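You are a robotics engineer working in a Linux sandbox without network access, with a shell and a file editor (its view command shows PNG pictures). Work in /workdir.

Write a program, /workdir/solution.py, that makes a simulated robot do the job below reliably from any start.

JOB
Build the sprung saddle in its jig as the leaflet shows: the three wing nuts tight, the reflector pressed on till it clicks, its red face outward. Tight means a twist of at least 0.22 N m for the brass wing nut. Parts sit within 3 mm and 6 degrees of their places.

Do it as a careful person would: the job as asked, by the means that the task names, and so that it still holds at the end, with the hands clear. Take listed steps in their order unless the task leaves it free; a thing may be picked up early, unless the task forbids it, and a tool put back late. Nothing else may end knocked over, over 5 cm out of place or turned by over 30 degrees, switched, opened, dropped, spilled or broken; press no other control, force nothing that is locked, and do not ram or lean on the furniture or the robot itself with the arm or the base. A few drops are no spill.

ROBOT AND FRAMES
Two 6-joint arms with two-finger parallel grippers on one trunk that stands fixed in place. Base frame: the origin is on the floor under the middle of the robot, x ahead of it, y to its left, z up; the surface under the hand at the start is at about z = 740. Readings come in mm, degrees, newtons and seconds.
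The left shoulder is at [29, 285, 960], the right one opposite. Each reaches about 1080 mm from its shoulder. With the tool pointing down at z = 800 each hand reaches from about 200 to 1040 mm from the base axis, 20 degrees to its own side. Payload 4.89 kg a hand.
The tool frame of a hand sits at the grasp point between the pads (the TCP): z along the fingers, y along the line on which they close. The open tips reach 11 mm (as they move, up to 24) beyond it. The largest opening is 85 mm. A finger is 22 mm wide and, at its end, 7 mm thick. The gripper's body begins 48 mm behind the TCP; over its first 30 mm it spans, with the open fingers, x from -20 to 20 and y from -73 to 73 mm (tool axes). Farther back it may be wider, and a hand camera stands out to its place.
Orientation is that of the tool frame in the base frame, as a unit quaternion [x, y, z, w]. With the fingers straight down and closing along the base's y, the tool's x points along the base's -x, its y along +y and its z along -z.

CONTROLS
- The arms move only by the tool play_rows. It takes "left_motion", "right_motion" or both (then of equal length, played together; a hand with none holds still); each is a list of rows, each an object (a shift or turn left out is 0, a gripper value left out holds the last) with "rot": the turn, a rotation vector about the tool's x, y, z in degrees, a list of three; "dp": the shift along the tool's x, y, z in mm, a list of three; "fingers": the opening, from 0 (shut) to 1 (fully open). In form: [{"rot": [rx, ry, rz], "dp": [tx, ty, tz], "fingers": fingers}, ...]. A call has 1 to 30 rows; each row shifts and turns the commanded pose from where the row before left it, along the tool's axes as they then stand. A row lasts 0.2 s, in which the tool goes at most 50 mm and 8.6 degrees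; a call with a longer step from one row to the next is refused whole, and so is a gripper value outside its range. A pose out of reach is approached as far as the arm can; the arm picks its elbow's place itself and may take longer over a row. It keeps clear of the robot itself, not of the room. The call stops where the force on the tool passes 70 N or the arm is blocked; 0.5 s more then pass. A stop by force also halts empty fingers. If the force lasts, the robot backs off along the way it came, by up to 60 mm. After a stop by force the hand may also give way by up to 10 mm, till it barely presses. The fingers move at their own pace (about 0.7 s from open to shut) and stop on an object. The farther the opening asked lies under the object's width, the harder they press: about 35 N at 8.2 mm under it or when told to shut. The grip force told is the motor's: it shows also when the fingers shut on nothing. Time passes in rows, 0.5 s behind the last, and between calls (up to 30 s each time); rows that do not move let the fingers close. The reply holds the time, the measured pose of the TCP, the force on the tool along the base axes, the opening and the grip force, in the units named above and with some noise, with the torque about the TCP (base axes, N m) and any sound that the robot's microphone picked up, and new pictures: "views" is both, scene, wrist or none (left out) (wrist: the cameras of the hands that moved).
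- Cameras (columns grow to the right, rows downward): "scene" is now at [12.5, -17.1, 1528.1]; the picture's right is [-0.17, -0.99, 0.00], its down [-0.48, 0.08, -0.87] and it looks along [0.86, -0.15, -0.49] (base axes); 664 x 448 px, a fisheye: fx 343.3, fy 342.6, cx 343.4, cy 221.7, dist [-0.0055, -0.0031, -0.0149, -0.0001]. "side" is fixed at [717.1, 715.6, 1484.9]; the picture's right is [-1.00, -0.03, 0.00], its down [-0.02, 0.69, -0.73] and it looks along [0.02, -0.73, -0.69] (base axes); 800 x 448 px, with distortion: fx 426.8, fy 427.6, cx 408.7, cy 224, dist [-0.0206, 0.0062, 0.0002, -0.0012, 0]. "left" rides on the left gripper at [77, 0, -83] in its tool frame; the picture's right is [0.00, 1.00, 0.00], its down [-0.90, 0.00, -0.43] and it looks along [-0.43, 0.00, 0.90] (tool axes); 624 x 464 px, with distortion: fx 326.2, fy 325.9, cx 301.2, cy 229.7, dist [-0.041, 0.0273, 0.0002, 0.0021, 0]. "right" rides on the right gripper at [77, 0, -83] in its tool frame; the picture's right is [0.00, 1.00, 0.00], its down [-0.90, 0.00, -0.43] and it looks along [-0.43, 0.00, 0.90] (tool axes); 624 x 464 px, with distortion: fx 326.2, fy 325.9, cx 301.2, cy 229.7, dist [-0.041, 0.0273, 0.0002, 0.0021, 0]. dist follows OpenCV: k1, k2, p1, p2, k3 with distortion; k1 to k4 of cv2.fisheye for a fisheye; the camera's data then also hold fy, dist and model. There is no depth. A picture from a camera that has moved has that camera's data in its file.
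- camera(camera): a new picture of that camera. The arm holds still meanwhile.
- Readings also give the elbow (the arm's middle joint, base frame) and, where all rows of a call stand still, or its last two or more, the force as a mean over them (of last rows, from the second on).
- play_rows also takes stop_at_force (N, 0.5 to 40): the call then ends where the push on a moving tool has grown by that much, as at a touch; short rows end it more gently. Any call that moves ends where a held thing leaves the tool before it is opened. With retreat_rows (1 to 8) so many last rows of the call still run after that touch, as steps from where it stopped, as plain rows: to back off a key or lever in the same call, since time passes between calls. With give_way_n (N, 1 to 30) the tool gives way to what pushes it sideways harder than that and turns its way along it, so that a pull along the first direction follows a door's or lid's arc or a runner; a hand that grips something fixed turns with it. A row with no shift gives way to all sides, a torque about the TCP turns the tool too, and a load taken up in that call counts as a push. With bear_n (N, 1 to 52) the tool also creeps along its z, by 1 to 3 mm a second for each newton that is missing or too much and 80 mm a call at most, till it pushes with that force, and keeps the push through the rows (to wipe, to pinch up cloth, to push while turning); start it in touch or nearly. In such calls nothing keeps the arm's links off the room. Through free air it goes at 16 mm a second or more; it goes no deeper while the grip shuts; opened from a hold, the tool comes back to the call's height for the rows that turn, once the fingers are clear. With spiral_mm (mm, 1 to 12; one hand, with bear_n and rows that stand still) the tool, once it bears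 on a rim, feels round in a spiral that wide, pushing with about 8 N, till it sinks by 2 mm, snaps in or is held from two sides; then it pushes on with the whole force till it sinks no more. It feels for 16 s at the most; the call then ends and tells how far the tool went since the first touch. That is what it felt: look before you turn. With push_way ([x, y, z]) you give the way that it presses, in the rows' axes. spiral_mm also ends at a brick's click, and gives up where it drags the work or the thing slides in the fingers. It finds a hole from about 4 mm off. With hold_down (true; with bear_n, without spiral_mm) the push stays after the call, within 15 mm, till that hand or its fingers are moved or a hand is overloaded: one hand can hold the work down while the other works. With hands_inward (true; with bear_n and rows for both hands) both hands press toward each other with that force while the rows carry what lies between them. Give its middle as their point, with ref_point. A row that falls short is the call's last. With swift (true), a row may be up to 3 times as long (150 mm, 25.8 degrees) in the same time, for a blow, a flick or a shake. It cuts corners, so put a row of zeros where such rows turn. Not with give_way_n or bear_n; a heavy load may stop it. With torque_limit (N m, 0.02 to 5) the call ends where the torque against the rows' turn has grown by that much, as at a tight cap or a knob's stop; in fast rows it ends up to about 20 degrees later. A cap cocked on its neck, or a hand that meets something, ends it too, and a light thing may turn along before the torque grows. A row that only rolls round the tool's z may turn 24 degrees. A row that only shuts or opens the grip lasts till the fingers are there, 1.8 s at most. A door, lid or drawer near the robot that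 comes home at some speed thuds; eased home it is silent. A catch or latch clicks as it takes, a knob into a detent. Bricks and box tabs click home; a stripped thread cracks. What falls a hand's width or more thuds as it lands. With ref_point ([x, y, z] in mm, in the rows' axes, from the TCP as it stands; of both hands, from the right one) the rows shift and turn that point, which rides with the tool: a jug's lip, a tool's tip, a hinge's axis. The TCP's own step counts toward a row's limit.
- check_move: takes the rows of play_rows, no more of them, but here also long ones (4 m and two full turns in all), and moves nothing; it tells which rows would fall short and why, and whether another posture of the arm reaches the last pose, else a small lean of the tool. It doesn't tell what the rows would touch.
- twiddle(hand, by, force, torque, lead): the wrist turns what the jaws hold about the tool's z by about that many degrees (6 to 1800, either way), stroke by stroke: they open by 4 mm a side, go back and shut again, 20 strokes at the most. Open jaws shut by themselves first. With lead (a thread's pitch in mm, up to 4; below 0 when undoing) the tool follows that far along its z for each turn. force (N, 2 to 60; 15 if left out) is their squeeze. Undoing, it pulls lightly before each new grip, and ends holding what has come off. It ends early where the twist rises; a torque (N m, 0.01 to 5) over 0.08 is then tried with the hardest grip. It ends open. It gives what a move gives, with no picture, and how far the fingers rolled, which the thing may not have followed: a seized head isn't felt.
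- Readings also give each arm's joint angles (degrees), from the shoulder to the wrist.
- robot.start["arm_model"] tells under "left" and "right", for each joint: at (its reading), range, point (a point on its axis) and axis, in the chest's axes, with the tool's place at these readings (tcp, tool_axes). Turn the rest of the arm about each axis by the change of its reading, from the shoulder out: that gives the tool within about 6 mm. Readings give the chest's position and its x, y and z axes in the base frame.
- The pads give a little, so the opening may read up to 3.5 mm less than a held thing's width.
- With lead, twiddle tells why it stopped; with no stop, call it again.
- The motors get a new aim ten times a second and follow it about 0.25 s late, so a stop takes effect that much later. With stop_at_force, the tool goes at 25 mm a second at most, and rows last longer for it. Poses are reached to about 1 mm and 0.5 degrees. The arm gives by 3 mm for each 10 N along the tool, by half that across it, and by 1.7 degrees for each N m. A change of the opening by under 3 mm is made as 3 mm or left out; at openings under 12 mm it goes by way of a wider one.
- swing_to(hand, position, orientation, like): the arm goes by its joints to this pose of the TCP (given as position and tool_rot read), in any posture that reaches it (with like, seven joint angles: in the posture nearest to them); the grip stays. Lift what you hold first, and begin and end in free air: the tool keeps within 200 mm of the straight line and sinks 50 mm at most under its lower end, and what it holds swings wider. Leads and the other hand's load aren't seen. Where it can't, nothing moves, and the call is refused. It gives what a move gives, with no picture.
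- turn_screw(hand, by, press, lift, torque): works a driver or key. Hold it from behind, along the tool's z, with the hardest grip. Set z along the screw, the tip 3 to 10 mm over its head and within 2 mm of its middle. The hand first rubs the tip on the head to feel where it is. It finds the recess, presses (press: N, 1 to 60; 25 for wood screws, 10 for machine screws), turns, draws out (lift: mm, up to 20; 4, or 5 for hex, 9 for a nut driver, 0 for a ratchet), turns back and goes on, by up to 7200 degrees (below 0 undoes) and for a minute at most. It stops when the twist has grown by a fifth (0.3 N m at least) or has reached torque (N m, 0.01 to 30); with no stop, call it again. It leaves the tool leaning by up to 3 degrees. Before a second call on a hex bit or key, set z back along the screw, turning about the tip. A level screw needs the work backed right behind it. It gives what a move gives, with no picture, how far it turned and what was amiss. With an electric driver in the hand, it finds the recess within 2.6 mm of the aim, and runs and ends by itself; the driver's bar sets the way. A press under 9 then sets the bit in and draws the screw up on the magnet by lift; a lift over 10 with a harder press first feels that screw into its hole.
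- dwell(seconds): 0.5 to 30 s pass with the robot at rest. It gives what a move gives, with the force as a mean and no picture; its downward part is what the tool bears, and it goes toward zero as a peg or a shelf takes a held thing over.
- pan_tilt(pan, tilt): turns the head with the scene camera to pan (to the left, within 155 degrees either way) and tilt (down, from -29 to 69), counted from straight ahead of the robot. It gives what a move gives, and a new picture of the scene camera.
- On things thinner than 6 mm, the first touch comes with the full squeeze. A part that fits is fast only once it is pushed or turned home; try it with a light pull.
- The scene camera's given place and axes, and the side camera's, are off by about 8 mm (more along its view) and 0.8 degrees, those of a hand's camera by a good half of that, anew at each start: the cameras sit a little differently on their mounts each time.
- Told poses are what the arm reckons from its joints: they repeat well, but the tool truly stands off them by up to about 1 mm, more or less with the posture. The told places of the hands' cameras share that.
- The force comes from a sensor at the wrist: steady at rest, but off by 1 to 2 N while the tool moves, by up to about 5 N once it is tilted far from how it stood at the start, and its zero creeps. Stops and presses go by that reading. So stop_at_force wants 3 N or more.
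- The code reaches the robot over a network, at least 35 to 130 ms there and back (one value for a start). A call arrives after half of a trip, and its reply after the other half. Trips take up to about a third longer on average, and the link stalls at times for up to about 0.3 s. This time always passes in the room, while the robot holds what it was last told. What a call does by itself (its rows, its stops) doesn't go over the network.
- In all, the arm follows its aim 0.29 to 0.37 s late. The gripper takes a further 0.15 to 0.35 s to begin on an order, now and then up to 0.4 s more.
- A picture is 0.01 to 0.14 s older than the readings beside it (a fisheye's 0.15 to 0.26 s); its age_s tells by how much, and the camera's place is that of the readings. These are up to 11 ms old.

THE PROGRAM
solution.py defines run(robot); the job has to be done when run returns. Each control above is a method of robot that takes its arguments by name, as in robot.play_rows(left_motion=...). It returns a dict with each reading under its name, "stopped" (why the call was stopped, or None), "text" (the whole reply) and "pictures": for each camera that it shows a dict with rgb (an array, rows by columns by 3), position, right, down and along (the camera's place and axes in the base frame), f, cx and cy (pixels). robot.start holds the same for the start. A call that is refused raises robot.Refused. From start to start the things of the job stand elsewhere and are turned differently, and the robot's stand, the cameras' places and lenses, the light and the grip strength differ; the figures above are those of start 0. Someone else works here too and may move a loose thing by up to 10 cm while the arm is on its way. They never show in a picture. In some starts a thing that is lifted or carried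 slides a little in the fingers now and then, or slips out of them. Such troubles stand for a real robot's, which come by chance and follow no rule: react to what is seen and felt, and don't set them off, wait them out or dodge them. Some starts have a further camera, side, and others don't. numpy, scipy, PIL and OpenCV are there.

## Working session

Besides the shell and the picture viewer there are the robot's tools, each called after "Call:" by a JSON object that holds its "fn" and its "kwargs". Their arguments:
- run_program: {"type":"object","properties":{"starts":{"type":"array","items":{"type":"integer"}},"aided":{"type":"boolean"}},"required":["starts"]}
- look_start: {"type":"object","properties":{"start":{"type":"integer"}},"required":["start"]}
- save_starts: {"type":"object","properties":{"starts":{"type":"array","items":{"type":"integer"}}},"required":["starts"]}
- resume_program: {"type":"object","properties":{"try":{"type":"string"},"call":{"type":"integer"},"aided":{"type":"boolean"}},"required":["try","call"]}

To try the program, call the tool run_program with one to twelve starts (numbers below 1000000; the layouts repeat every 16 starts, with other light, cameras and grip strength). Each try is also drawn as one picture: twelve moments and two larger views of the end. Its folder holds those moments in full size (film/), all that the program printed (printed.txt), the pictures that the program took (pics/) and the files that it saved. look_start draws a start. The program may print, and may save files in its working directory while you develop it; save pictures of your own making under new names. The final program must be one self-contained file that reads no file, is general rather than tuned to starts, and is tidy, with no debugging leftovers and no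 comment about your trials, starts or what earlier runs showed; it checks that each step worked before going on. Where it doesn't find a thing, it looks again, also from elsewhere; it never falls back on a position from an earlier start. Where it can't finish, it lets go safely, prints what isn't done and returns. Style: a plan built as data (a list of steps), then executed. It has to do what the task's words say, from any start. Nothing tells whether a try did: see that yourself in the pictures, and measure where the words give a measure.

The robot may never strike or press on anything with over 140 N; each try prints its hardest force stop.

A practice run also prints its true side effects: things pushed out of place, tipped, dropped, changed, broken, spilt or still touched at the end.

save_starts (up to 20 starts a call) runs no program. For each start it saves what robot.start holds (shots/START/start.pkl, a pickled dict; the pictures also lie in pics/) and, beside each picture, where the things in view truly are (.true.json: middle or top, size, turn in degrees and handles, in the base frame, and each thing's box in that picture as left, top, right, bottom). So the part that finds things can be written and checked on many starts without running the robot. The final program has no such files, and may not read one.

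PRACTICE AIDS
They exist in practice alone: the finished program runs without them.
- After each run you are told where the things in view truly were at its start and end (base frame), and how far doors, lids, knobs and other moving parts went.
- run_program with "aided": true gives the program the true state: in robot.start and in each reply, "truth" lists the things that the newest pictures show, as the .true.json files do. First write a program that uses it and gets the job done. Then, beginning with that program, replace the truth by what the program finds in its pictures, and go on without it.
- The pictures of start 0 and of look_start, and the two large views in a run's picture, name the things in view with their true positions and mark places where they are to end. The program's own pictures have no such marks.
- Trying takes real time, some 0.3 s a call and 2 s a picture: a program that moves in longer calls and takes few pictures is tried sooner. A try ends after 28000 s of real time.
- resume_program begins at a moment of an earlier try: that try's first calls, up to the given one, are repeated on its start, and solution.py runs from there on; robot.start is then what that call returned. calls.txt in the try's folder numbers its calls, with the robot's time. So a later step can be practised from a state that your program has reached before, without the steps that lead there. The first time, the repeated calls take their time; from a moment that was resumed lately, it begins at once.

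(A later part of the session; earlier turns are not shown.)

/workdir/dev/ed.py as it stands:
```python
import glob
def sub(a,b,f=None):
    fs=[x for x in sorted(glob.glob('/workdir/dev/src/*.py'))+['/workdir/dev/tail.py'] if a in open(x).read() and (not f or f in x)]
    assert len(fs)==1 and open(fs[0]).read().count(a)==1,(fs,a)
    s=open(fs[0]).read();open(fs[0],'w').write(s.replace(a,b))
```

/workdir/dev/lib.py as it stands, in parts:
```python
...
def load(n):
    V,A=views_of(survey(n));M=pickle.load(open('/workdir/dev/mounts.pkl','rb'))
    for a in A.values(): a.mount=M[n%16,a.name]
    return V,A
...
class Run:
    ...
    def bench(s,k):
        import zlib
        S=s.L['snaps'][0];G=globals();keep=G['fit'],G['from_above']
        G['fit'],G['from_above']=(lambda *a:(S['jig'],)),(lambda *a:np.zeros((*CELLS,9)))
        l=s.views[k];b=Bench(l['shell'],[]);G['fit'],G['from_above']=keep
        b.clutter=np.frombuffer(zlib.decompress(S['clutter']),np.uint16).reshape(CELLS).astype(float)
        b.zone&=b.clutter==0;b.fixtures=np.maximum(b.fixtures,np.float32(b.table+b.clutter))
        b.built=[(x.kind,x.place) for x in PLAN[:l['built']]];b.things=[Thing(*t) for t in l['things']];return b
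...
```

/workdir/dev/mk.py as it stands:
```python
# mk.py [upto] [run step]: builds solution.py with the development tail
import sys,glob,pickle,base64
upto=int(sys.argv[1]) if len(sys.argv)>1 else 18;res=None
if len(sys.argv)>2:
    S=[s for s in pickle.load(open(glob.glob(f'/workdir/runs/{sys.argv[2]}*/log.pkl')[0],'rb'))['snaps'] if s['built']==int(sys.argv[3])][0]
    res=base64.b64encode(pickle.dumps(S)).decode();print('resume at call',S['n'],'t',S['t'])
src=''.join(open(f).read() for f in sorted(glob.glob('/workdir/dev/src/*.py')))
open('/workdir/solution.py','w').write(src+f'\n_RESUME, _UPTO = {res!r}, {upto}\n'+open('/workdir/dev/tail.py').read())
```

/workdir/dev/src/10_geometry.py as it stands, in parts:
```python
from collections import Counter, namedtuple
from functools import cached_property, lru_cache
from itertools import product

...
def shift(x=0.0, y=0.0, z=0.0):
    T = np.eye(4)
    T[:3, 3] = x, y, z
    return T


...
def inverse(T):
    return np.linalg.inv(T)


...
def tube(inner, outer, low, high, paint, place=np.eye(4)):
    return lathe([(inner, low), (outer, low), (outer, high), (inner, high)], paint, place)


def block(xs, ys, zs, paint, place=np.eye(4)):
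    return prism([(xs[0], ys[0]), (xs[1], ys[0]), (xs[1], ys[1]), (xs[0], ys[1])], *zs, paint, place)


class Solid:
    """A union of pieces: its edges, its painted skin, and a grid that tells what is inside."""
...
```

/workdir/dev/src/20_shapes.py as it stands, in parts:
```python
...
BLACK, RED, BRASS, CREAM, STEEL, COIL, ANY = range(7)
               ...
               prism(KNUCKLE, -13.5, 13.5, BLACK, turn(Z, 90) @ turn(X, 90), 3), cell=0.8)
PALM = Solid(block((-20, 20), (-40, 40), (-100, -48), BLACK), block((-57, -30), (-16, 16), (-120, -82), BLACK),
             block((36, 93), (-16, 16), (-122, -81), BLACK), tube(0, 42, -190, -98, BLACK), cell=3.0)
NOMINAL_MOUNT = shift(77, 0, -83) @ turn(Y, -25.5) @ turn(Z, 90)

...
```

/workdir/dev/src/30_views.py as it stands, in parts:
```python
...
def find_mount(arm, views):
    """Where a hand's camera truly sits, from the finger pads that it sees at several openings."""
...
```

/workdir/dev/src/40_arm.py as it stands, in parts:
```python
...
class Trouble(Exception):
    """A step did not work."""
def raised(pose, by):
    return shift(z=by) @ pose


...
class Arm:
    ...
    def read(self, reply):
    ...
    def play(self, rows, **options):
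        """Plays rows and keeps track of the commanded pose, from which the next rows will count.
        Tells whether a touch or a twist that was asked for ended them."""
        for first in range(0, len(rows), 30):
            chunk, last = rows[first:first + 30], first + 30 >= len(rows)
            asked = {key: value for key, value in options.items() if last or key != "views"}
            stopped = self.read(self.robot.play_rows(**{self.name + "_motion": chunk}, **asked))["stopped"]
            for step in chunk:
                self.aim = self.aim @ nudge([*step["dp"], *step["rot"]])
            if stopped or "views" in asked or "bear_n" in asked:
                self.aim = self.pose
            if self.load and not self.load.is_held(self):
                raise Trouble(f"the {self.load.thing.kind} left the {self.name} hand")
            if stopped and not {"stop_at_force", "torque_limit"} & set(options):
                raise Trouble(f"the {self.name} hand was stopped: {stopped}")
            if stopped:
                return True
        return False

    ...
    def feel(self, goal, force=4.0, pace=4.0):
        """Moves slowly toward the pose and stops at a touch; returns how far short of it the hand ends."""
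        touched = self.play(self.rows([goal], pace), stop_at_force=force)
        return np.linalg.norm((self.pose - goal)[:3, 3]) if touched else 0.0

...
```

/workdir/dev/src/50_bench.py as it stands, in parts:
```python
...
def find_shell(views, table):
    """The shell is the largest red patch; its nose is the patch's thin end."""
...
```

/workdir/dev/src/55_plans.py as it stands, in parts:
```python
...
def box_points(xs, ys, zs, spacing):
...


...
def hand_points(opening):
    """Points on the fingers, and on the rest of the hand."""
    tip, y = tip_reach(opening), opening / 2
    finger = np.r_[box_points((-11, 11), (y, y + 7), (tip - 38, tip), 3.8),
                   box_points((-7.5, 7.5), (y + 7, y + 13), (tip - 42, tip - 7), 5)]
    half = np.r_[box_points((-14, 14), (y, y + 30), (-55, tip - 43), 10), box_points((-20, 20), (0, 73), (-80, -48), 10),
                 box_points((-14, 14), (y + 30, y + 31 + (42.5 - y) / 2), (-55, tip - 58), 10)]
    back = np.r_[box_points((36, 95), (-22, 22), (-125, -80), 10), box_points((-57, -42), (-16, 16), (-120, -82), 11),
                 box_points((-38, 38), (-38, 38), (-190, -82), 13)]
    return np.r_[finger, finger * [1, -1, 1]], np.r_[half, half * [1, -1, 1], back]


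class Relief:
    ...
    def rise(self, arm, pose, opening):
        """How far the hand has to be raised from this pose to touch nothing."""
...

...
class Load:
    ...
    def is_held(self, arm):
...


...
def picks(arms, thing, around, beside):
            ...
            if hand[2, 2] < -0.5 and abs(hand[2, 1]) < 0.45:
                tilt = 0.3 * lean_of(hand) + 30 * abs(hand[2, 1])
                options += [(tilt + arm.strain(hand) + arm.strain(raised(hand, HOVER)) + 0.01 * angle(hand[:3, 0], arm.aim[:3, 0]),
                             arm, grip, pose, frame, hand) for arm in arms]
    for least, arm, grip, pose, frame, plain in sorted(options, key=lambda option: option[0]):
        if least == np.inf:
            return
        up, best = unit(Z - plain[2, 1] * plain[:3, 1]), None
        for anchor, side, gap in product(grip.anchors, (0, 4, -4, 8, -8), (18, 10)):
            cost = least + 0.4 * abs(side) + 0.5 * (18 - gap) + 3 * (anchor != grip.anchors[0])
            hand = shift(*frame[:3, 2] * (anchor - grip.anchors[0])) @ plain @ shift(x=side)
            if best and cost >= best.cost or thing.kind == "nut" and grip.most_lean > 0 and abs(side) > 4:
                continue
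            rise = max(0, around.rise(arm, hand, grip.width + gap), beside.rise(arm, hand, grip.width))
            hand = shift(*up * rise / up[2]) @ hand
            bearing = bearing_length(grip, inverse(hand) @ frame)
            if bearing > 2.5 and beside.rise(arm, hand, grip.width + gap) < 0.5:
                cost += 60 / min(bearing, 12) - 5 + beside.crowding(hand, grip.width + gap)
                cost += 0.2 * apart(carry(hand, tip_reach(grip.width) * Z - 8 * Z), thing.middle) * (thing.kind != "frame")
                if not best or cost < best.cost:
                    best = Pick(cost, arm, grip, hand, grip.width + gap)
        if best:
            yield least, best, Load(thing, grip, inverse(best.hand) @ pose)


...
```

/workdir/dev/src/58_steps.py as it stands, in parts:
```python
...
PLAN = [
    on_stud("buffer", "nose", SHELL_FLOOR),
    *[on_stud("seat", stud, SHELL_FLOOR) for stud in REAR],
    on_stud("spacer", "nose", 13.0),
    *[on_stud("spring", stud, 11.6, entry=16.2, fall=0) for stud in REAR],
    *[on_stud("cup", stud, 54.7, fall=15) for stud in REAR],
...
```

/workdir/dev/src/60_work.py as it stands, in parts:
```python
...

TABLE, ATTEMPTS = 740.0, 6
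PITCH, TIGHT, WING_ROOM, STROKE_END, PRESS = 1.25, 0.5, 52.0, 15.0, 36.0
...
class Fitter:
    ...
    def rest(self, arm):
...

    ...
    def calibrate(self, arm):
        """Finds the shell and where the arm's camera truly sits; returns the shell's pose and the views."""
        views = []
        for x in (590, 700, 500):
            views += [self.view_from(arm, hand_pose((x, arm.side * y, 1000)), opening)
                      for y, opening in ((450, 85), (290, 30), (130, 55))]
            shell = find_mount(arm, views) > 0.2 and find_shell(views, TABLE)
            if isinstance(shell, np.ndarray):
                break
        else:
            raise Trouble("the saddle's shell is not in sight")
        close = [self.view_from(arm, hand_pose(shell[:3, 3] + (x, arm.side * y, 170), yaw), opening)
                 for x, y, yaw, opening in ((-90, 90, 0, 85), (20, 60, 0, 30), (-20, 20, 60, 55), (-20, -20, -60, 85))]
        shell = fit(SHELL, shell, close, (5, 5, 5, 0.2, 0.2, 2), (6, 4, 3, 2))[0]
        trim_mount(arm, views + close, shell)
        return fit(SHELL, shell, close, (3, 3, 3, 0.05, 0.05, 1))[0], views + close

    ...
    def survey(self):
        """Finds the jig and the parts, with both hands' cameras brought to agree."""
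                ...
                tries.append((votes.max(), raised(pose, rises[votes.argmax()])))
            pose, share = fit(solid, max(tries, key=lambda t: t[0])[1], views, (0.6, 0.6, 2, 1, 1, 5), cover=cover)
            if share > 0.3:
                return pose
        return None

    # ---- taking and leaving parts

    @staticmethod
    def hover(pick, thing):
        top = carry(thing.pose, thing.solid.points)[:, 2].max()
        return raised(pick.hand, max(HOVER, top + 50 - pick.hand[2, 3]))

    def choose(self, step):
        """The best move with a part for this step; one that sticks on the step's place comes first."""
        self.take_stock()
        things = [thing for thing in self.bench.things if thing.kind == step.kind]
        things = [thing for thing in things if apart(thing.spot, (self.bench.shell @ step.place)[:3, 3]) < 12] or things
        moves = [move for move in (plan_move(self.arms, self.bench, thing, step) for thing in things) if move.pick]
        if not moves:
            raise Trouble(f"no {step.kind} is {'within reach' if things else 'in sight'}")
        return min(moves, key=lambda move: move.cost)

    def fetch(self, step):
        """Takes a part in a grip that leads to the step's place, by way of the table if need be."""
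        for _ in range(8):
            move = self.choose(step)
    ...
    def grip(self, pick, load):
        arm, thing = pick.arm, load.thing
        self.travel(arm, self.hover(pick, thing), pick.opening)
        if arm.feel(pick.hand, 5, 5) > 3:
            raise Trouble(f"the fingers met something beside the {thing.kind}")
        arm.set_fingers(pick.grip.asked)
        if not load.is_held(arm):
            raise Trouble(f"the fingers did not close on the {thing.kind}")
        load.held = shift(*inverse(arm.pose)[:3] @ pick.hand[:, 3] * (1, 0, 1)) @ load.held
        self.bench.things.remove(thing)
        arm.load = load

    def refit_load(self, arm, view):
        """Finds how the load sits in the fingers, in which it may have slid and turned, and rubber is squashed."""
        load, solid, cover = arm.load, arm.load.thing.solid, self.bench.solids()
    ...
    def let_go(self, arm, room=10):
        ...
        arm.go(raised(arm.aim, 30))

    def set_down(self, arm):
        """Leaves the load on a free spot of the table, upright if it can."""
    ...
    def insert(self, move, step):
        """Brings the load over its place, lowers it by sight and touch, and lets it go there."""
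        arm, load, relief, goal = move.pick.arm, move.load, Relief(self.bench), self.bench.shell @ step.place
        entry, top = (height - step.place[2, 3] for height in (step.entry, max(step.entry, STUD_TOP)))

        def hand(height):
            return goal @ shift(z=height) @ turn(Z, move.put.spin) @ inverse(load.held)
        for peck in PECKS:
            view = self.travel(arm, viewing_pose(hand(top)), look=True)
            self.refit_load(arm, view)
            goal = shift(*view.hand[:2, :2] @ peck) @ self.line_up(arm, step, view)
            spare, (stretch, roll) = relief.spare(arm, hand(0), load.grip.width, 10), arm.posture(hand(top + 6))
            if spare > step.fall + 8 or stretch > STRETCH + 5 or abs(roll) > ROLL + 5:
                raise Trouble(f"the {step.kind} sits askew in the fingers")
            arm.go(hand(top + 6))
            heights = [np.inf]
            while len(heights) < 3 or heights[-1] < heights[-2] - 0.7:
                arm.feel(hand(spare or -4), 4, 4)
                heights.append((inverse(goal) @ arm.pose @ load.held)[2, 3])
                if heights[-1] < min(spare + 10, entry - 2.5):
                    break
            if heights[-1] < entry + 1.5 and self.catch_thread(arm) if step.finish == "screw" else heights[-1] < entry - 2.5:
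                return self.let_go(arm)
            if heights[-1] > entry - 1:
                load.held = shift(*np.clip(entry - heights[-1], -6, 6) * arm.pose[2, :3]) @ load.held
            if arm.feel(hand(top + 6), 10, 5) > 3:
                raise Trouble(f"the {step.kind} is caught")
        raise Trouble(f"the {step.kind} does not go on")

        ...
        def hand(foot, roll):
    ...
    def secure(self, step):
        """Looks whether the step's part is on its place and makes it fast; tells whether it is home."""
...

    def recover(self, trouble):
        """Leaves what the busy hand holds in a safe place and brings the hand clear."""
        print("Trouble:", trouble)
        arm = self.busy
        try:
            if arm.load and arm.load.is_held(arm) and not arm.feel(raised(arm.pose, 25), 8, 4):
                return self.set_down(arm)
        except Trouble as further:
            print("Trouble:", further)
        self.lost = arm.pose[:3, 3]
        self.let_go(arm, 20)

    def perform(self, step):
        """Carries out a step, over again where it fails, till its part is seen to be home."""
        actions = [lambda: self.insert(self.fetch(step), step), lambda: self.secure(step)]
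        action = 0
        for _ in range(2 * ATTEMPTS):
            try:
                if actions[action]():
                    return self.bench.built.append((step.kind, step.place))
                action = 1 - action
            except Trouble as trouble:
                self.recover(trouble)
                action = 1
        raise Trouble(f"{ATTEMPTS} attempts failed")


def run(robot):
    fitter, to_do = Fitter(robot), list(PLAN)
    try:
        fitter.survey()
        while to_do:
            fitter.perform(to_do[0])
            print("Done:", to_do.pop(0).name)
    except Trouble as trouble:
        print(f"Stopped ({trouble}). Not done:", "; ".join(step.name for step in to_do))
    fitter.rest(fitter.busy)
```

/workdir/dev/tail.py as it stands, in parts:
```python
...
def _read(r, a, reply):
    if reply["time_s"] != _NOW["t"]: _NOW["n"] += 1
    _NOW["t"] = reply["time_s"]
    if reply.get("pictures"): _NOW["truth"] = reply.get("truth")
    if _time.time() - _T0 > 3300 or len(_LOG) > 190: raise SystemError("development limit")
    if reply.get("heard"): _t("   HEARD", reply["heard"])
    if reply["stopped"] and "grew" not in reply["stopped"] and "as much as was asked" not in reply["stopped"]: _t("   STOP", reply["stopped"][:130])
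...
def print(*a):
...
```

```bash
cd /workdir; cp -r dev/src tmp/src_018; cat > tmp/e.py <<'E'
exec(open('/workdir/dev/ed.py').read())
sub('''PALM = Solid(block((-20, 20), (-40, 40), (-100, -48), BLACK), block((-57, -30), (-16, 16), (-120, -82), BLACK),
             block((36, 93), (-16, 16), (-122, -81), BLACK), tube(0, 42, -190, -98, BLACK), cell=3.0)
''','')
sub("from collections import Counter, namedtuple\n","from collections import Counter, namedtuple\nfrom contextlib import contextmanager\n")
sub('''            stopped = self.read(self.robot.play_rows(**{self.name + "_motion": chunk}, **asked))["stopped"]
''','''            try:
                stopped = self.read(self.robot.play_rows(**{self.name + "_motion": chunk}, **asked))["stopped"]
            except self.robot.Refused as refusal:
                raise Trouble(f"a move was refused: {refusal}") from None
''')
sub('''            shell = find_mount(arm, views) > 0.2 and find_shell(views, TABLE)
            if isinstance(shell, np.ndarray):
''','''            shell = find_shell(views, TABLE) if find_mount(arm, views) > 0.2 else None
            if shell is not None:
''')
sub('''        self.bench.things.remove(thing)
        arm.load = load
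''','''        self.bench.things.remove(thing)
        arm.load = load
        for each in self.arms:
            each.heard = ""
''')
sub('''            heights = [np.inf]
            while len(heights) < 3 or heights[-1] < heights[-2] - 0.7:
                arm.feel(hand(spare or -4), 4, 4)
                heights.append((inverse(goal) @ arm.pose @ load.held)[2, 3])
                if heights[-1] < min(spare + 10, entry - 2.5):
                    break
            if heights[-1] < entry + 1.5 and self.catch_thread(arm) if step.finish == "screw" else heights[-1] < entry - 2.5:
                return self.let_go(arm)
            if heights[-1] > entry - 1:
                load.held = shift(*np.clip(entry - heights[-1], -6, 6) * arm.pose[2, :3]) @ load.held
''','''            height = self.lower(arm, hand(spare or -4), goal, min(spare + 10, entry - 2.5))
            entered = height < entry + 1.5 and self.catch_thread(arm) if step.finish == "screw" else height < entry - 2.5
            if entered:
                return self.let_go(arm)
            if height > entry - 1:
                load.held = shift(*np.clip(entry - height, -6, 6) * arm.pose[2, :3]) @ load.held
''')
sub('''    @staticmethod
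    def catch_thread(arm):''','''    @staticmethod
    def lower(arm, hand, goal, enough):
        """Lowers the load by light touches till it is low enough or sinks no more; returns its height over the goal."""
        before, height = np.inf, 1000.0
        while enough <= height < before - 0.7:
            arm.feel(hand, 4, 4)
            before, height = height, (inverse(goal) @ arm.pose @ arm.load.held)[2, 3]
        return height

    @staticmethod
    def catch_thread(arm):''')
s=open('/workdir/dev/src/60_work.py').read()
i=s.index('    def recover(self, trouble):')
s=s[:i]+'''    def recover(self, trouble):
        """Leaves what the busy hand holds in a safe place and brings the hand clear."""
        print("Trouble:", trouble)
        arm = self.busy
        with suppress(Trouble):
            if arm.load and arm.load.is_held(arm) and not arm.feel(raised(arm.pose, 25), 8, 4):
                return self.set_down(arm)
        self.lost = arm.pose[:3, 3]
        with suppress(Trouble):
            self.let_go(arm, 20)

    @contextmanager
    def recovering(self):
        try:
            yield
        except Trouble as trouble:
            self.recover(trouble)

    def perform(self, step):
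        """Carries out a step, over again where it fails, till its part is seen to be home."""
        placed = False
        for _ in range(ATTEMPTS):
            if not placed:
                with self.recovering():
                    self.insert(self.fetch(step), step)
            placed = True
            with self.recovering():
                placed = self.secure(step)
                if placed:
                    return self.bench.built.append((step.kind, step.place))
        raise Trouble(f"{ATTEMPTS} attempts failed")


def run(robot):
    fitter, to_do = Fitter(robot), list(PLAN)
    try:
        fitter.survey()
        while to_do:
            fitter.perform(to_do[0])
            print("Done:", to_do.pop(0).name)
    except Trouble as trouble:
        print(f"Stopped ({trouble}). Not done:", "; ".join(step.name for step in to_do))
    with fitter.recovering():
        fitter.rest(fitter.busy)
'''
open('/workdir/dev/src/60_work.py','w').write(s)
sub("import contextmanager\n","import contextmanager, suppress\n")
sub("TABLE, ATTEMPTS = 740.0, 6","TABLE, ATTEMPTS = 740.0, 8")
# rounded pad ends, and a grip with the tips down on the floor
sub('''    finger = np.r_[box_points((-11, 11), (y, y + 7), (tip - 38, tip), 3.8),
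''','''    finger = np.r_[box_points((-11, 11), (y, y + 7), (tip - 38, tip - 2), 3.8), box_points((-9, 9), (y, y + 7), (tip, tip), 3.8),
''')
sub('''        for anchor, side, gap in product(grip.anchors, (0, 4, -4, 8, -8), (18, 10)):
            cost = least + 0.4 * abs(side) + 0.5 * (18 - gap) + 3 * (anchor != grip.anchors[0])
''','''        for graze, anchor, side, gap in product((0, 1.5), grip.anchors, (0, 4, -4, 8, -8), (18, 10)):
            cost = least + 4 * graze + 0.4 * abs(side) + 0.5 * (18 - gap) + 3 * (anchor != grip.anchors[0])
''')
sub("beside.rise(arm, hand, grip.width))\n            hand =","beside.rise(arm, hand, grip.width)) - graze)\n            hand =")
sub("rise = max(0, around.rise(arm, hand, grip.width + gap), beside","rise = max(0, max(around.rise(arm, hand, grip.width + gap), beside")
sub("beside.rise(arm, hand, grip.width + gap) < 0.5:","beside.rise(arm, hand, grip.width + gap) < 0.5 + graze:")
E
python tmp/e.py; (python dev/dry.py 14 > tmp/d14.txt &  python dev/dry.py 5 > tmp/d5.txt; wait); cat tmp/d14.txt tmp/d5.txt
```

```text
== 14
  buffer on the nose stud        [788. 285. 754.] tilt   0 left  pick   5 w 23.9 lean  0 yaw   -0 gap 18 | put   8 lean  0 yaw   -0 spare 19 tilt 0 0.9s
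  seat on the rear right stud    [ 748. -205.  755.] tilt   2 left  pick  15 w 40.0 lean  8 yaw  -30 gap 18 | put  11 lean 10 yaw  -15 spare 18 tilt 0 2.6s
  seat on the rear left stud     [ 641. -353.  746.] tilt   1 right pick   9 w 40.0 lean  1 yaw   -0 gap 18 | put  10 lean  0 yaw   15 spare 20 tilt 0 1.8s
  spacer on the nose stud        [800. 455. 776.] tilt   0 left  pick   0 w 17.8 lean  0 yaw   15 gap 18 | put   7 lean  0 yaw  -15 spare 6 tilt 0 0.4s
  spring on the rear right stud  [931. -72. 772.] tilt   3 right pick   6 w 33.4 lean 17 yaw   15 gap 18 | put   6 lean 20 yaw   15 spare 0 tilt 0 0.2s
  spring on the rear left stud   [ 875. -183.  771.] tilt   1 right pick   1 w 33.4 lean  1 yaw   15 gap 18 | put   3 lean  0 yaw   15 spare 0 tilt 0 0.1s
  cup on the rear right stud     [870. -75. 755.] tilt   2 left  pick  14 w 37.9 lean 11 yaw  -30 gap 18 | put   3 lean 10 yaw  -15 spare 2 tilt 0 0.9s
  cup on the rear left stud      [ 980. -348.  746.] tilt   1 right pick   8 w 37.9 lean 11 yaw    0 gap 18 | put   4 lean 10 yaw   30 spare 2 tilt 0 0.2s
  frame on the studs             [902. 379. 766.] tilt   0 left  pick   0 w 29.0 lean  0 yaw    0 gap 18 | put   1 lean  0 yaw   -0 spare 0 tilt 0 0.1s
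  buffer on the nose stud        [703. 263. 754.] tilt   1 left  pick   5 w 23.9 lean  1 yaw    0 gap 18 | put   0 lean  0 yaw   -0 spare 0 tilt 0 0.2s
  buffer on the rear left stud   [776. 361. 754.] tilt   0 left  pick   6 w 23.9 lean  0 yaw   45 gap 18 | put   0 lean  0 yaw  -15 spare 0 tilt 0 0.3s
  buffer on the rear right stud  [747. 499. 754.] tilt   3 left  pick  15 w 23.9 lean 10 yaw  -75 gap 18 | put   3 lean 10 yaw  -15 spare 1 tilt 0 1.1s
  nut on the nose stud           [ 664. -138.  749.] tilt  92 left  pick  13 w 37.0 lean  2 yaw   -5 gap 18 | SET  27 lean 55 yaw  -30 spare 0 tilt 35 1.0s
  nut on the nose stud           [583.  51. 751.] tilt   0 left  pick   5 w 18.8 lean  0 yaw   40 gap 18 | put   3 lean  0 yaw   45 spare 0 tilt 0 0.2s
  nut on the rear left stud      [ 998. -214.  748.] tilt  92 right pick  21 w 37.0 lean 18 yaw    8 gap 18 | SET  93 lean 20 yaw   30 spare 0 tilt 90 0.2s
  nut on the rear left stud      [583.  51. 749.] tilt  90 right pick  11 w 37.0 lean 10 yaw   30 gap 18 | SET  24 lean 45 yaw   30 spare 0 tilt 35 1.0s
  nut on the rear left stud      [583.  51. 751.] tilt   0 left  pick   5 w 18.8 lean  0 yaw  -80 gap 18 | put   3 lean  0 yaw   30 spare 0 tilt 0 0.2s
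  nut on the rear right stud     [ 815. -291.  759.] tilt   0 right pick  11 w 18.8 lean 20 yaw  -24 gap 18 | put  13 lean 20 yaw   75 spare 0 tilt 0 0.3s
  post in the socket             [735. 455. 801.] tilt   1 left  pick   1 w 21.9 lean  1 yaw   15 gap 18 | put   1 lean  0 yaw  -15 spare 0 tilt 0 0.1s
  collar on the socket           [589. 343. 747.] tilt   1 left  pick   1 w 33.9 lean  1 yaw   -0 gap 18 | put   9 lean  0 yaw  -15 spare 34 tilt 0 0.6s
  reflector on the tab           [795. 399. 764.] tilt   1 left  pick   4 w 16.0 lean 11 yaw   -0 gap 18 | put   4 lean 10 yaw   -0 spare 0 tilt 0 0.1s
  moves 21 time 12
== 5
  buffer on the nose stud        [852. 197. 753.] tilt   1 left  pick   7 w 23.9 lean  1 yaw  -30 gap 18 | put  15 lean  0 yaw   90 spare 19 tilt 0 1.8s
  seat on the rear right stud    [ 801. -312.  755.] tilt   1 right pick  16 w 40.0 lean 19 yaw   -0 gap 18 | put  14 lean 20 yaw   15 spare 18 tilt 0 2.1s
  seat on the rear left stud     [ 714. -348.  751.] tilt  16 right pick   9 w 40.0 lean 16 yaw    2 gap 18 | put   9 lean  0 yaw   15 spare 23 tilt 0 0.7s
  spacer on the nose stud        [837. 334. 776.] tilt   1 left  pick   1 w 17.8 lean  1 yaw    0 gap 18 | put  15 lean  0 yaw  105 spare 6 tilt 0 1.4s
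  spring on the rear right stud  [ 955. -190.  772.] tilt   1 right pick   7 w 33.4 lean 19 yaw   15 gap 18 | put   6 lean 20 yaw   15 spare 0 tilt 0 0.2s
  spring on the rear left stud   [ 922. -263.  771.] tilt   1 right pick   1 w 33.4 lean  1 yaw   -0 gap 18 | put   2 lean  0 yaw   15 spare 0 tilt 0 0.1s
  cup on the rear right stud     [1003. -120.  755.] tilt   0 right pick  18 w 37.9 lean 20 yaw    0 gap 18 | put   6 lean 20 yaw   15 spare 4 tilt 0 0.3s
  cup on the rear left stud      [ 870. -265.  755.] tilt   3 right pick   6 w 37.9 lean  3 yaw    0 gap 18 | put   1 lean  0 yaw   15 spare 3 tilt 0 0.2s
  frame on the studs             [952. 279. 766.] tilt   0 left  pick   4 w 29.0 lean 10 yaw  -15 gap 18 | put   6 lean 10 yaw  -15 spare 0 tilt 0 0.1s
  buffer on the nose stud        [780. 185. 753.] tilt   0 left  pick   5 w 23.9 lean  0 yaw   -0 gap 18 | put   7 lean  0 yaw   90 spare 0 tilt 0 0.7s
  buffer on the rear left stud   [838. 242. 753.] tilt   1 left  pick  10 w 23.9 lean  9 yaw    0 gap 18 | put   4 lean 10 yaw  -30 spare 0 tilt 0 0.7s
  buffer on the rear right stud  [759. 238. 753.] tilt   1 right pick  15 w 23.9 lean 20 yaw   30 gap 18 | put   6 lean 20 yaw   15 spare 0 tilt 0 1.6s
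  nut on the nose stud           [ 968. -339.  760.] tilt   1 right pick   3 w 37.0 lean  6 yaw    6 gap 18 | SET   2 lean  0 yaw   30 spare 0 tilt 5 0.2s
  nut on the nose stud           [619.   1. 750.] tilt   0 left  pick   5 w 18.8 lean  0 yaw  -80 gap 18 | put   7 lean  0 yaw   90 spare 0 tilt 0 0.3s
  nut on the rear left stud      [ 877. -396.  760.] tilt   1 right pick   4 w 18.8 lean  1 yaw   36 gap 18 | put   3 lean  0 yaw   60 spare 0 tilt 0 0.1s
  nut on the rear right stud     [ 778. -421.  749.] tilt  89 right pick  12 w 37.0 lean  2 yaw   76 gap 18 | SET  28 lean 60 yaw   90 spare 0 tilt 30 0.7s
  nut on the rear right stud     [619.   1. 750.] tilt   0 right pick  10 w 18.8 lean 20 yaw   20 gap 18 | put  14 lean 20 yaw   75 spare 0 tilt 0 0.4s
  post in the socket             [785. 354. 801.] tilt   1 left  pick   7 w 21.9 lean 20 yaw    0 gap 18 | put   6 lean 20 yaw  -15 spare 0 tilt 0 0.5s
  collar on the socket           [581. 257. 747.] tilt   0 left  pick   8 w 33.9 lean 20 yaw   -0 gap 18 | put  15 lean 20 yaw  -15 spare 28 tilt 0 1.7s
  reflector on the tab           [845. 299. 764.] tilt   1 left  pick  10 w 16.0 lean 31 yaw   -0 gap 18 | put  11 lean 30 yaw    0 spare 0 tilt 0 0.1s
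  moves 20 time 14
```

```bash
cd /workdir; sed -i 's/_T0 > 3300/_T0 > 5400/' dev/tail.py; python dev/mk.py; python -c "import ast;ast.parse(open('solution.py').read())"; free -m
```

```text
               total        used        free      shared  buff/cache   available
Mem:            3984         386        3333          13         487        3598
Swap:              0           0           0
```

Call:
{"fn": "run_program", "kwargs": {"starts": [5,14,9,10,11,1], "aided": true}}

```text
start 5: the program ran to its end; ended at 1213 s after 501 calls; force stops 0; side effects: none; picture: runs/019_start5/film.png
truly, at the start (base frame, mm): rubber spring seat middle [714.0, -348.0, 751.0], turned -123.0 degrees; coil spring middle [955.0, -190.0, 773.0], turned -90.0 degrees; spring cup middle [1003.0, -120.0, 755.0], turned -175.0 degrees; rubber spring seat middle [801.0, -312.0, 755.0], turned -55.0 degrees; coil spring middle [922.0, -263.0, 773.0], turned -168.0 degrees; spring cup middle [870.0, -265.0, 755.0], turned -90.0 degrees; cream rubber buffer middle [780.0, 185.0, 754.0], turned -90.0 degrees; cream rubber buffer middle [759.0, 239.0, 754.0], turned -15.0 degrees; cream rubber buffer middle [852.0, 198.0, 754.0], turned -40.0 degrees; cream rubber buffer middle [838.0, 243.0, 754.0], turned -90.0 degrees; brass nose spacer middle [837.0, 334.0, 776.0], turned 163.0 degrees; black saddle frame middle [952.0, 279.0, 766.0], turned -90.0 degrees; seat post middle [785.0, 355.0, 801.0], turned -90.0 degrees; red post collar middle [580.0, 258.0, 747.0], turned 131.0 degrees; brass wing nut middle [778.0, -421.0, 749.0], turned 166.0 degrees; brass wing nut middle [968.0, -339.0, 760.0], turned 75.0 degrees
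truly, at the end (base frame, mm): rubber spring seat middle [924.0, -59.0, 758.0], turned -111.0 degrees; coil spring middle [835.0, -57.0, 784.0], turned -91.0 degrees; spring cup middle [834.0, -57.0, 810.0], turned -157.0 degrees; rubber spring seat middle [834.0, -57.0, 758.0], turned -39.0 degrees; coil spring middle [924.0, -60.0, 784.0], turned -153.0 degrees; spring cup middle [923.0, -59.0, 810.0], turned -75.0 degrees; cream rubber buffer middle [923.0, -59.0, 824.0], turned -105.0 degrees; cream rubber buffer middle [881.0, 90.0, 757.0], turned 84.0 degrees; cream rubber buffer middle [881.0, 90.0, 825.0], turned 62.0 degrees; cream rubber buffer middle [834.0, -58.0, 824.0], turned -120.0 degrees; brass nose spacer middle [881.0, 90.0, 789.0], turned 148.0 degrees; black saddle frame middle [879.0, -4.0, 833.0], turned -91.0 degrees; seat post middle [879.0, 3.0, 872.0], turned -106.0 degrees; red post collar middle [879.0, 3.0, 857.0], turned 86.0 degrees; brass wing nut middle [923.0, -59.0, 840.0], turned -44.0 degrees; brass wing nut middle [833.0, -58.0, 840.0], turned 131.0 degrees
213 Trouble: the spacer sits askew in the fingers
843 Trouble: the fingers did not close on the nut
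867 Trouble: the nut left the right hand
893 Trouble: the fingers did not close on the nut
1118 Trouble: the collar left the right hand
end 1212.7 built 18 pictures 138 cpu 90 real 2314 mem 427

start 14: the program ran to its end; ended at 1032 s after 420 calls; force stops 0; side effects: none; picture: runs/019_start14/film.png
truly, at the start (base frame, mm): rubber spring seat middle [642.0, -352.0, 746.0], turned -17.0 degrees; coil spring middle [932.0, -71.0, 773.0], turned 171.0 degrees; spring cup middle [871.0, -75.0, 755.0], turned -94.0 degrees; rubber spring seat middle [748.0, -205.0, 755.0], turned 6.0 degrees; coil spring middle [876.0, -183.0, 773.0], turned -40.0 degrees; spring cup middle [982.0, -348.0, 746.0], turned 113.0 degrees; cream rubber buffer middle [703.0, 263.0, 754.0], turned -65.0 degrees; cream rubber buffer middle [747.0, 499.0, 754.0], turned 125.0 degrees; cream rubber buffer middle [788.0, 285.0, 754.0], turned -90.0 degrees; cream rubber buffer middle [776.0, 361.0, 754.0], turned 28.0 degrees; brass nose spacer middle [800.0, 455.0, 776.0], turned -90.0 degrees; black saddle frame middle [902.0, 379.0, 766.0], turned -90.0 degrees; seat post middle [735.0, 455.0, 801.0], turned -90.0 degrees; red post collar middle [589.0, 344.0, 747.0], turned -15.0 degrees; brass wing nut middle [664.0, -138.0, 749.0], turned 87.0 degrees; brass wing nut middle [816.0, -291.0, 760.0], turned -23.0 degrees
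truly, at the end (base frame, mm): rubber spring seat middle [784.0, 43.0, 758.0], turned 0.0 degrees; coil spring middle [783.0, 43.0, 784.0], turned -174.0 degrees; spring cup middle [874.0, 41.0, 810.0], turned -80.0 degrees; rubber spring seat middle [873.0, 42.0, 758.0], turned 21.0 degrees; coil spring middle [874.0, 42.0, 784.0], turned -41.0 degrees; spring cup middle [784.0, 43.0, 810.0], turned 142.0 degrees; cream rubber buffer middle [831.0, 190.0, 825.0], turned -66.0 degrees; cream rubber buffer middle [874.0, 42.0, 825.0], turned -159.0 degrees; cream rubber buffer middle [831.0, 190.0, 757.0], turned -91.0 degrees; cream rubber buffer middle [784.0, 43.0, 824.0], turned -35.0 degrees; brass nose spacer middle [831.0, 190.0, 789.0], turned -112.0 degrees; black saddle frame middle [830.0, 97.0, 833.0], turned -91.0 degrees; seat post middle [735.0, 455.0, 801.0], turned -90.0 degrees; red post collar middle [589.0, 344.0, 747.0], turned -15.0 degrees; brass wing nut middle [784.0, 43.0, 840.0], turned 168.0 degrees; brass wing nut middle [831.0, 190.0, 841.0], turned -53.0 degrees
628 Trouble: the fingers did not close on the nut
650 Trouble: the fingers did not close on the nut
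869 Trouble: the right hand was stopped: stopped in row 1 (right hand): the held thing left the tool; the commanded pose is now the measured one
900 Trouble: the fingers did not close on the nut
941 Trouble: the fingers did not close on the nut
988 Trouble: no nut is within reach
1002 Trouble: no nut is within reach
1008 Trouble: no nut is within reach
1015 Trouble: no nut is within reach
1022 Trouble: no nut is within reach
1028 Stopped (8 attempts failed). Not done: nut on the rear right stud; post in the socket; collar on the socket; reflector on the tab
end 1031.9 built 14 pictures 137 cpu 87 real 1788 mem 424

start 9: the program ran to its end; ended at 1024 s after 414 calls; force stops 0; side effects: none; picture: runs/019_start9/film.png
truly, at the start (base frame, mm): rubber spring seat middle [731.0, -413.0, 752.0], turned -13.0 degrees; coil spring middle [886.0, -166.0, 773.0], turned 86.0 degrees; spring cup middle [831.0, -218.0, 755.0], turned 79.0 degrees; rubber spring seat middle [692.0, -270.0, 755.0], turned 24.0 degrees; coil spring middle [804.0, -445.0, 757.0], turned 174.0 degrees; spring cup middle [871.0, -326.0, 755.0], turned -42.0 degrees; cream rubber buffer middle [726.0, 169.0, 754.0], turned -19.0 degrees; cream rubber buffer middle [514.0, 225.0, 745.0], turned 69.0 degrees; cream rubber buffer middle [788.0, 185.0, 754.0], turned -90.0 degrees; cream rubber buffer middle [784.0, 234.0, 754.0], turned -160.0 degrees; brass nose spacer middle [788.0, 347.0, 776.0], turned 52.0 degrees; black saddle frame middle [902.0, 279.0, 766.0], turned -90.0 degrees; seat post middle [735.0, 355.0, 801.0], turned -90.0 degrees; red post collar middle [601.0, 203.0, 747.0], turned -92.0 degrees; brass wing nut middle [756.0, -191.0, 760.0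], turned -4.0 degrees; brass wing nut middle [970.0, -412.0, 754.0], turned -116.0 degrees
truly, at the end (base frame, mm): rubber spring seat middle [784.0, -56.0, 758.0], turned 86.0 degrees; coil spring middle [874.0, -58.0, 784.0], turned 101.0 degrees; spring cup middle [784.0, -56.0, 810.0], turned 80.0 degrees; rubber spring seat middle [873.0, -57.0, 758.0], turned 36.0 degrees; coil spring middle [783.0, -56.0, 784.0], turned -26.0 degrees; spring cup middle [874.0, -57.0, 810.0], turned -30.0 degrees; cream rubber buffer middle [783.0, -56.0, 824.0], turned -34.0 degrees; cream rubber buffer middle [830.0, 91.0, 825.0], turned 56.0 degrees; cream rubber buffer middle [874.0, -57.0, 824.0], turned -137.0 degrees; cream rubber buffer middle [830.0, 92.0, 757.0], turned -175.0 degrees; brass nose spacer middle [830.0, 91.0, 789.0], turned 33.0 degrees; black saddle frame middle [830.0, -2.0, 833.0], turned -91.0 degrees; seat post middle [830.0, 5.0, 872.0], turned -105.0 degrees; red post collar middle [830.0, 5.0, 857.0], turned -87.0 degrees; brass wing nut middle [831.0, 91.0, 841.0], turned -39.0 degrees; brass wing nut middle [873.0, -57.0, 840.0], turned -48.0 degrees
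332 Trouble: the fingers did not close on the cup
end 1024.2 built 18 pictures 123 cpu 81 real 2014 mem 424

start 10: the program ran to its end; ended at 1171 s after 482 calls; force stops 0; side effects: none; picture: runs/019_start10/film.png
truly, at the start (base frame, mm): rubber spring seat middle [760.0, -111.0, 755.0], turned 26.0 degrees; coil spring middle [950.0, -75.0, 773.0], turned -98.0 degrees; spring cup middle [820.0, -90.0, 755.0], turned -90.0 degrees; rubber spring seat middle [673.0, -145.0, 753.0], turned 1.0 degrees; coil spring middle [845.0, -348.0, 756.0], turned 176.0 degrees; spring cup middle [985.0, -170.0, 753.0], turned -68.0 degrees; cream rubber buffer middle [756.0, 286.0, 754.0], turned 81.0 degrees; cream rubber buffer middle [717.0, 390.0, 754.0], turned -113.0 degrees; cream rubber buffer middle [804.0, 309.0, 754.0], turned 44.0 degrees; cream rubber buffer middle [763.0, 378.0, 754.0], turned 18.0 degrees; brass nose spacer middle [780.0, 423.0, 776.0], turned 178.0 degrees; black saddle frame middle [902.0, 379.0, 766.0], turned -90.0 degrees; seat post middle [735.0, 455.0, 801.0], turned -90.0 degrees; red post collar middle [668.0, 547.0, 747.0], turned -109.0 degrees; brass wing nut middle [756.0, -364.0, 751.0], turned -69.0 degrees; brass wing nut middle [788.0, -231.0, 760.0], turned 52.0 degrees
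truly, at the end (base frame, mm): rubber spring seat middle [874.0, 41.0, 758.0], turned 40.0 degrees; coil spring middle [875.0, 41.0, 784.0], turned -97.0 degrees; spring cup middle [874.0, 41.0, 810.0], turned -60.0 degrees; rubber spring seat middle [783.0, 42.0, 758.0], turned 22.0 degrees; coil spring middle [783.0, 42.0, 784.0], turned 74.0 degrees; spring cup middle [784.0, 42.0, 810.0], turned -93.0 degrees; cream rubber buffer middle [831.0, 189.0, 825.0], turned 76.0 degrees; cream rubber buffer middle [874.0, 41.0, 824.0], turned -160.0 degrees; cream rubber buffer middle [831.0, 190.0, 757.0], turned 39.0 degrees; cream rubber buffer middle [784.0, 42.0, 824.0], turned 19.0 degrees; brass nose spacer middle [831.0, 190.0, 789.0], turned 166.0 degrees; black saddle frame middle [830.0, 97.0, 833.0], turned -91.0 degrees; seat post middle [830.0, 104.0, 872.0], turned -121.0 degrees; red post collar middle [830.0, 104.0, 857.0], turned -163.0 degrees; brass wing nut middle [874.0, 41.0, 840.0], turned 129.0 degrees; brass wing nut middle [784.0, 42.0, 840.0], turned 152.0 degrees
144 Trouble: the fingers did not close on the seat
494 Trouble: the nut left the right hand
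end 1170.7 built 18 pictures 133 cpu 87 real 2120 mem 427

start 11: the program ran to its end; ended at 616 s after 271 calls; force stops 0; side effects: none; picture: runs/019_start11/film.png
truly, at the start (base frame, mm): rubber spring seat middle [790.0, -290.0, 755.0], turned -90.0 degrees; coil spring middle [1007.0, -226.0, 773.0], turned -73.0 degrees; spring cup middle [883.0, -287.0, 755.0], turned 129.0 degrees; rubber spring seat middle [719.0, -453.0, 752.0], turned -69.0 degrees; coil spring middle [1010.0, -484.0, 773.0], turned 103.0 degrees; spring cup middle [909.0, -369.0, 755.0], turned 0.0 degrees; cream rubber buffer middle [780.0, 85.0, 754.0], turned -90.0 degrees; cream rubber buffer middle [754.0, 187.0, 754.0], turned -12.0 degrees; cream rubber buffer middle [838.0, 85.0, 754.0], turned -90.0 degrees; cream rubber buffer middle [723.0, 91.0, 751.0], turned 19.0 degrees; brass nose spacer middle [861.0, 278.0, 776.0], turned 99.0 degrees; black saddle frame middle [952.0, 179.0, 766.0], turned -90.0 degrees; seat post middle [785.0, 255.0, 801.0], turned -90.0 degrees; red post collar middle [686.0, 337.0, 747.0], turned -159.0 degrees; brass wing nut middle [659.0, -330.0, 751.0], turned -163.0 degrees; brass wing nut middle [841.0, -477.0, 760.0], turned 1.0 degrees
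truly, at the end (base frame, mm): rubber spring seat middle [924.0, -159.0, 758.0], turned -75.0 degrees; coil spring middle [835.0, -159.0, 784.0], turned -60.0 degrees; spring cup middle [834.0, -159.0, 810.0], turned 176.0 degrees; rubber spring seat middle [835.0, -159.0, 758.0], turned -29.0 degrees; coil spring middle [924.0, -160.0, 784.0], turned 133.0 degrees; spring cup middle [924.0, -159.0, 810.0], turned 16.0 degrees; cream rubber buffer middle [780.0, 85.0, 754.0], turned -90.0 degrees; cream rubber buffer middle [754.0, 187.0, 754.0], turned -12.0 degrees; cream rubber buffer middle [867.0, 2.0, 757.0], turned -165.0 degrees; cream rubber buffer middle [723.0, 90.0, 751.0], turned 19.0 degrees; brass nose spacer middle [880.0, -11.0, 789.0], turned -40.0 degrees; black saddle frame middle [871.0, -103.0, 851.0], turned -87.0 degrees; seat post middle [785.0, 255.0, 801.0], turned -90.0 degrees; red post collar middle [686.0, 337.0, 747.0], turned -159.0 degrees; brass wing nut middle [659.0, -330.0, 751.0], turned -163.0 degrees; brass wing nut middle [841.0, -477.0, 760.0], turned 1.0 degrees
171 Trouble: the fingers did not close on the seat
316 Trouble: the spacer sits askew in the fingers
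562 Trouble: no frame is within reach
573 Trouble: no frame is within reach
580 Trouble: no frame is within reach
586 Trouble: no frame is within reach
593 Trouble: no frame is within reach
599 Trouble: no frame is within reach
606 Trouble: no frame is within reach
612 Stopped (8 attempts failed). Not done: frame on the studs; buffer on the nose stud; buffer on the rear left stud; buffer on the rear right stud; nut on the nose stud; nut on the rear left stud; nut on the rear right stud; post in the socket; collar on the socket; reflector on the tab
end 615.7 built 8 pictures 121 cpu 77 real 746 mem 426

start 1: the program ran to its end; ended at 1064 s after 423 calls; force stops 0; side effects: none; picture: runs/019_start1/film.png
truly, at the start (base frame, mm): rubber spring seat middle [670.0, -383.0, 753.0], turned -58.0 degrees; coil spring middle [949.0, -19.0, 773.0], turned 4.0 degrees; spring cup middle [820.0, -240.0, 755.0], turned -90.0 degrees; rubber spring seat middle [754.0, -508.0, 746.0], turned 58.0 degrees; coil spring middle [881.0, -284.0, 773.0], turned 140.0 degrees; spring cup middle [806.0, -319.0, 755.0], turned 167.0 degrees; cream rubber buffer middle [806.0, 240.0, 754.0], turned -129.0 degrees; cream rubber buffer middle [748.0, 359.0, 750.0], turned 68.0 degrees; cream rubber buffer middle [759.0, 197.0, 754.0], turned 179.0 degrees; cream rubber buffer middle [804.0, 190.0, 754.0], turned -63.0 degrees; brass nose spacer middle [777.0, 281.0, 776.0], turned 72.0 degrees; black saddle frame middle [902.0, 229.0, 766.0], turned -90.0 degrees; seat post middle [735.0, 305.0, 801.0], turned -90.0 degrees; red post collar middle [691.0, 324.0, 756.0], turned -97.0 degrees; brass wing nut middle [604.0, -262.0, 751.0], turned 162.0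 degrees; brass wing nut middle [842.0, -398.0, 760.0], turned 44.0 degrees
truly, at the end (base frame, mm): rubber spring seat middle [783.0, -107.0, 758.0], turned -44.0 degrees; coil spring middle [783.0, -107.0, 784.0], turned 1.0 degrees; spring cup middle [784.0, -107.0, 810.0], turned -92.0 degrees; rubber spring seat middle [874.0, -108.0, 758.0], turned 150.0 degrees; coil spring middle [874.0, -108.0, 784.0], turned 64.0 degrees; spring cup middle [874.0, -108.0, 810.0], turned -178.0 degrees; cream rubber buffer middle [784.0, -107.0, 824.0], turned -173.0 degrees; cream rubber buffer middle [830.0, 40.0, 825.0], turned 177.0 degrees; cream rubber buffer middle [831.0, 40.0, 757.0], turned -82.0 degrees; brass nose spacer middle [831.0, 41.0, 789.0], turned 68.0 degrees; black saddle frame middle [830.0, -53.0, 833.0], turned -90.0 degrees; seat post middle [830.0, -47.0, 872.0], turned -120.0 degrees; red post collar middle [830.0, -46.0, 857.0], turned -132.0 degrees; brass wing nut middle [831.0, 40.0, 841.0], turned 173.0 degrees; brass wing nut middle [784.0, -107.0, 840.0], turned 118.0 degrees; brass wing nut middle [874.0, -109.0, 840.0], turned -29.0 degrees
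end 1063.8 built 18 pictures 109 cpu 64 real 2005 mem 424
```

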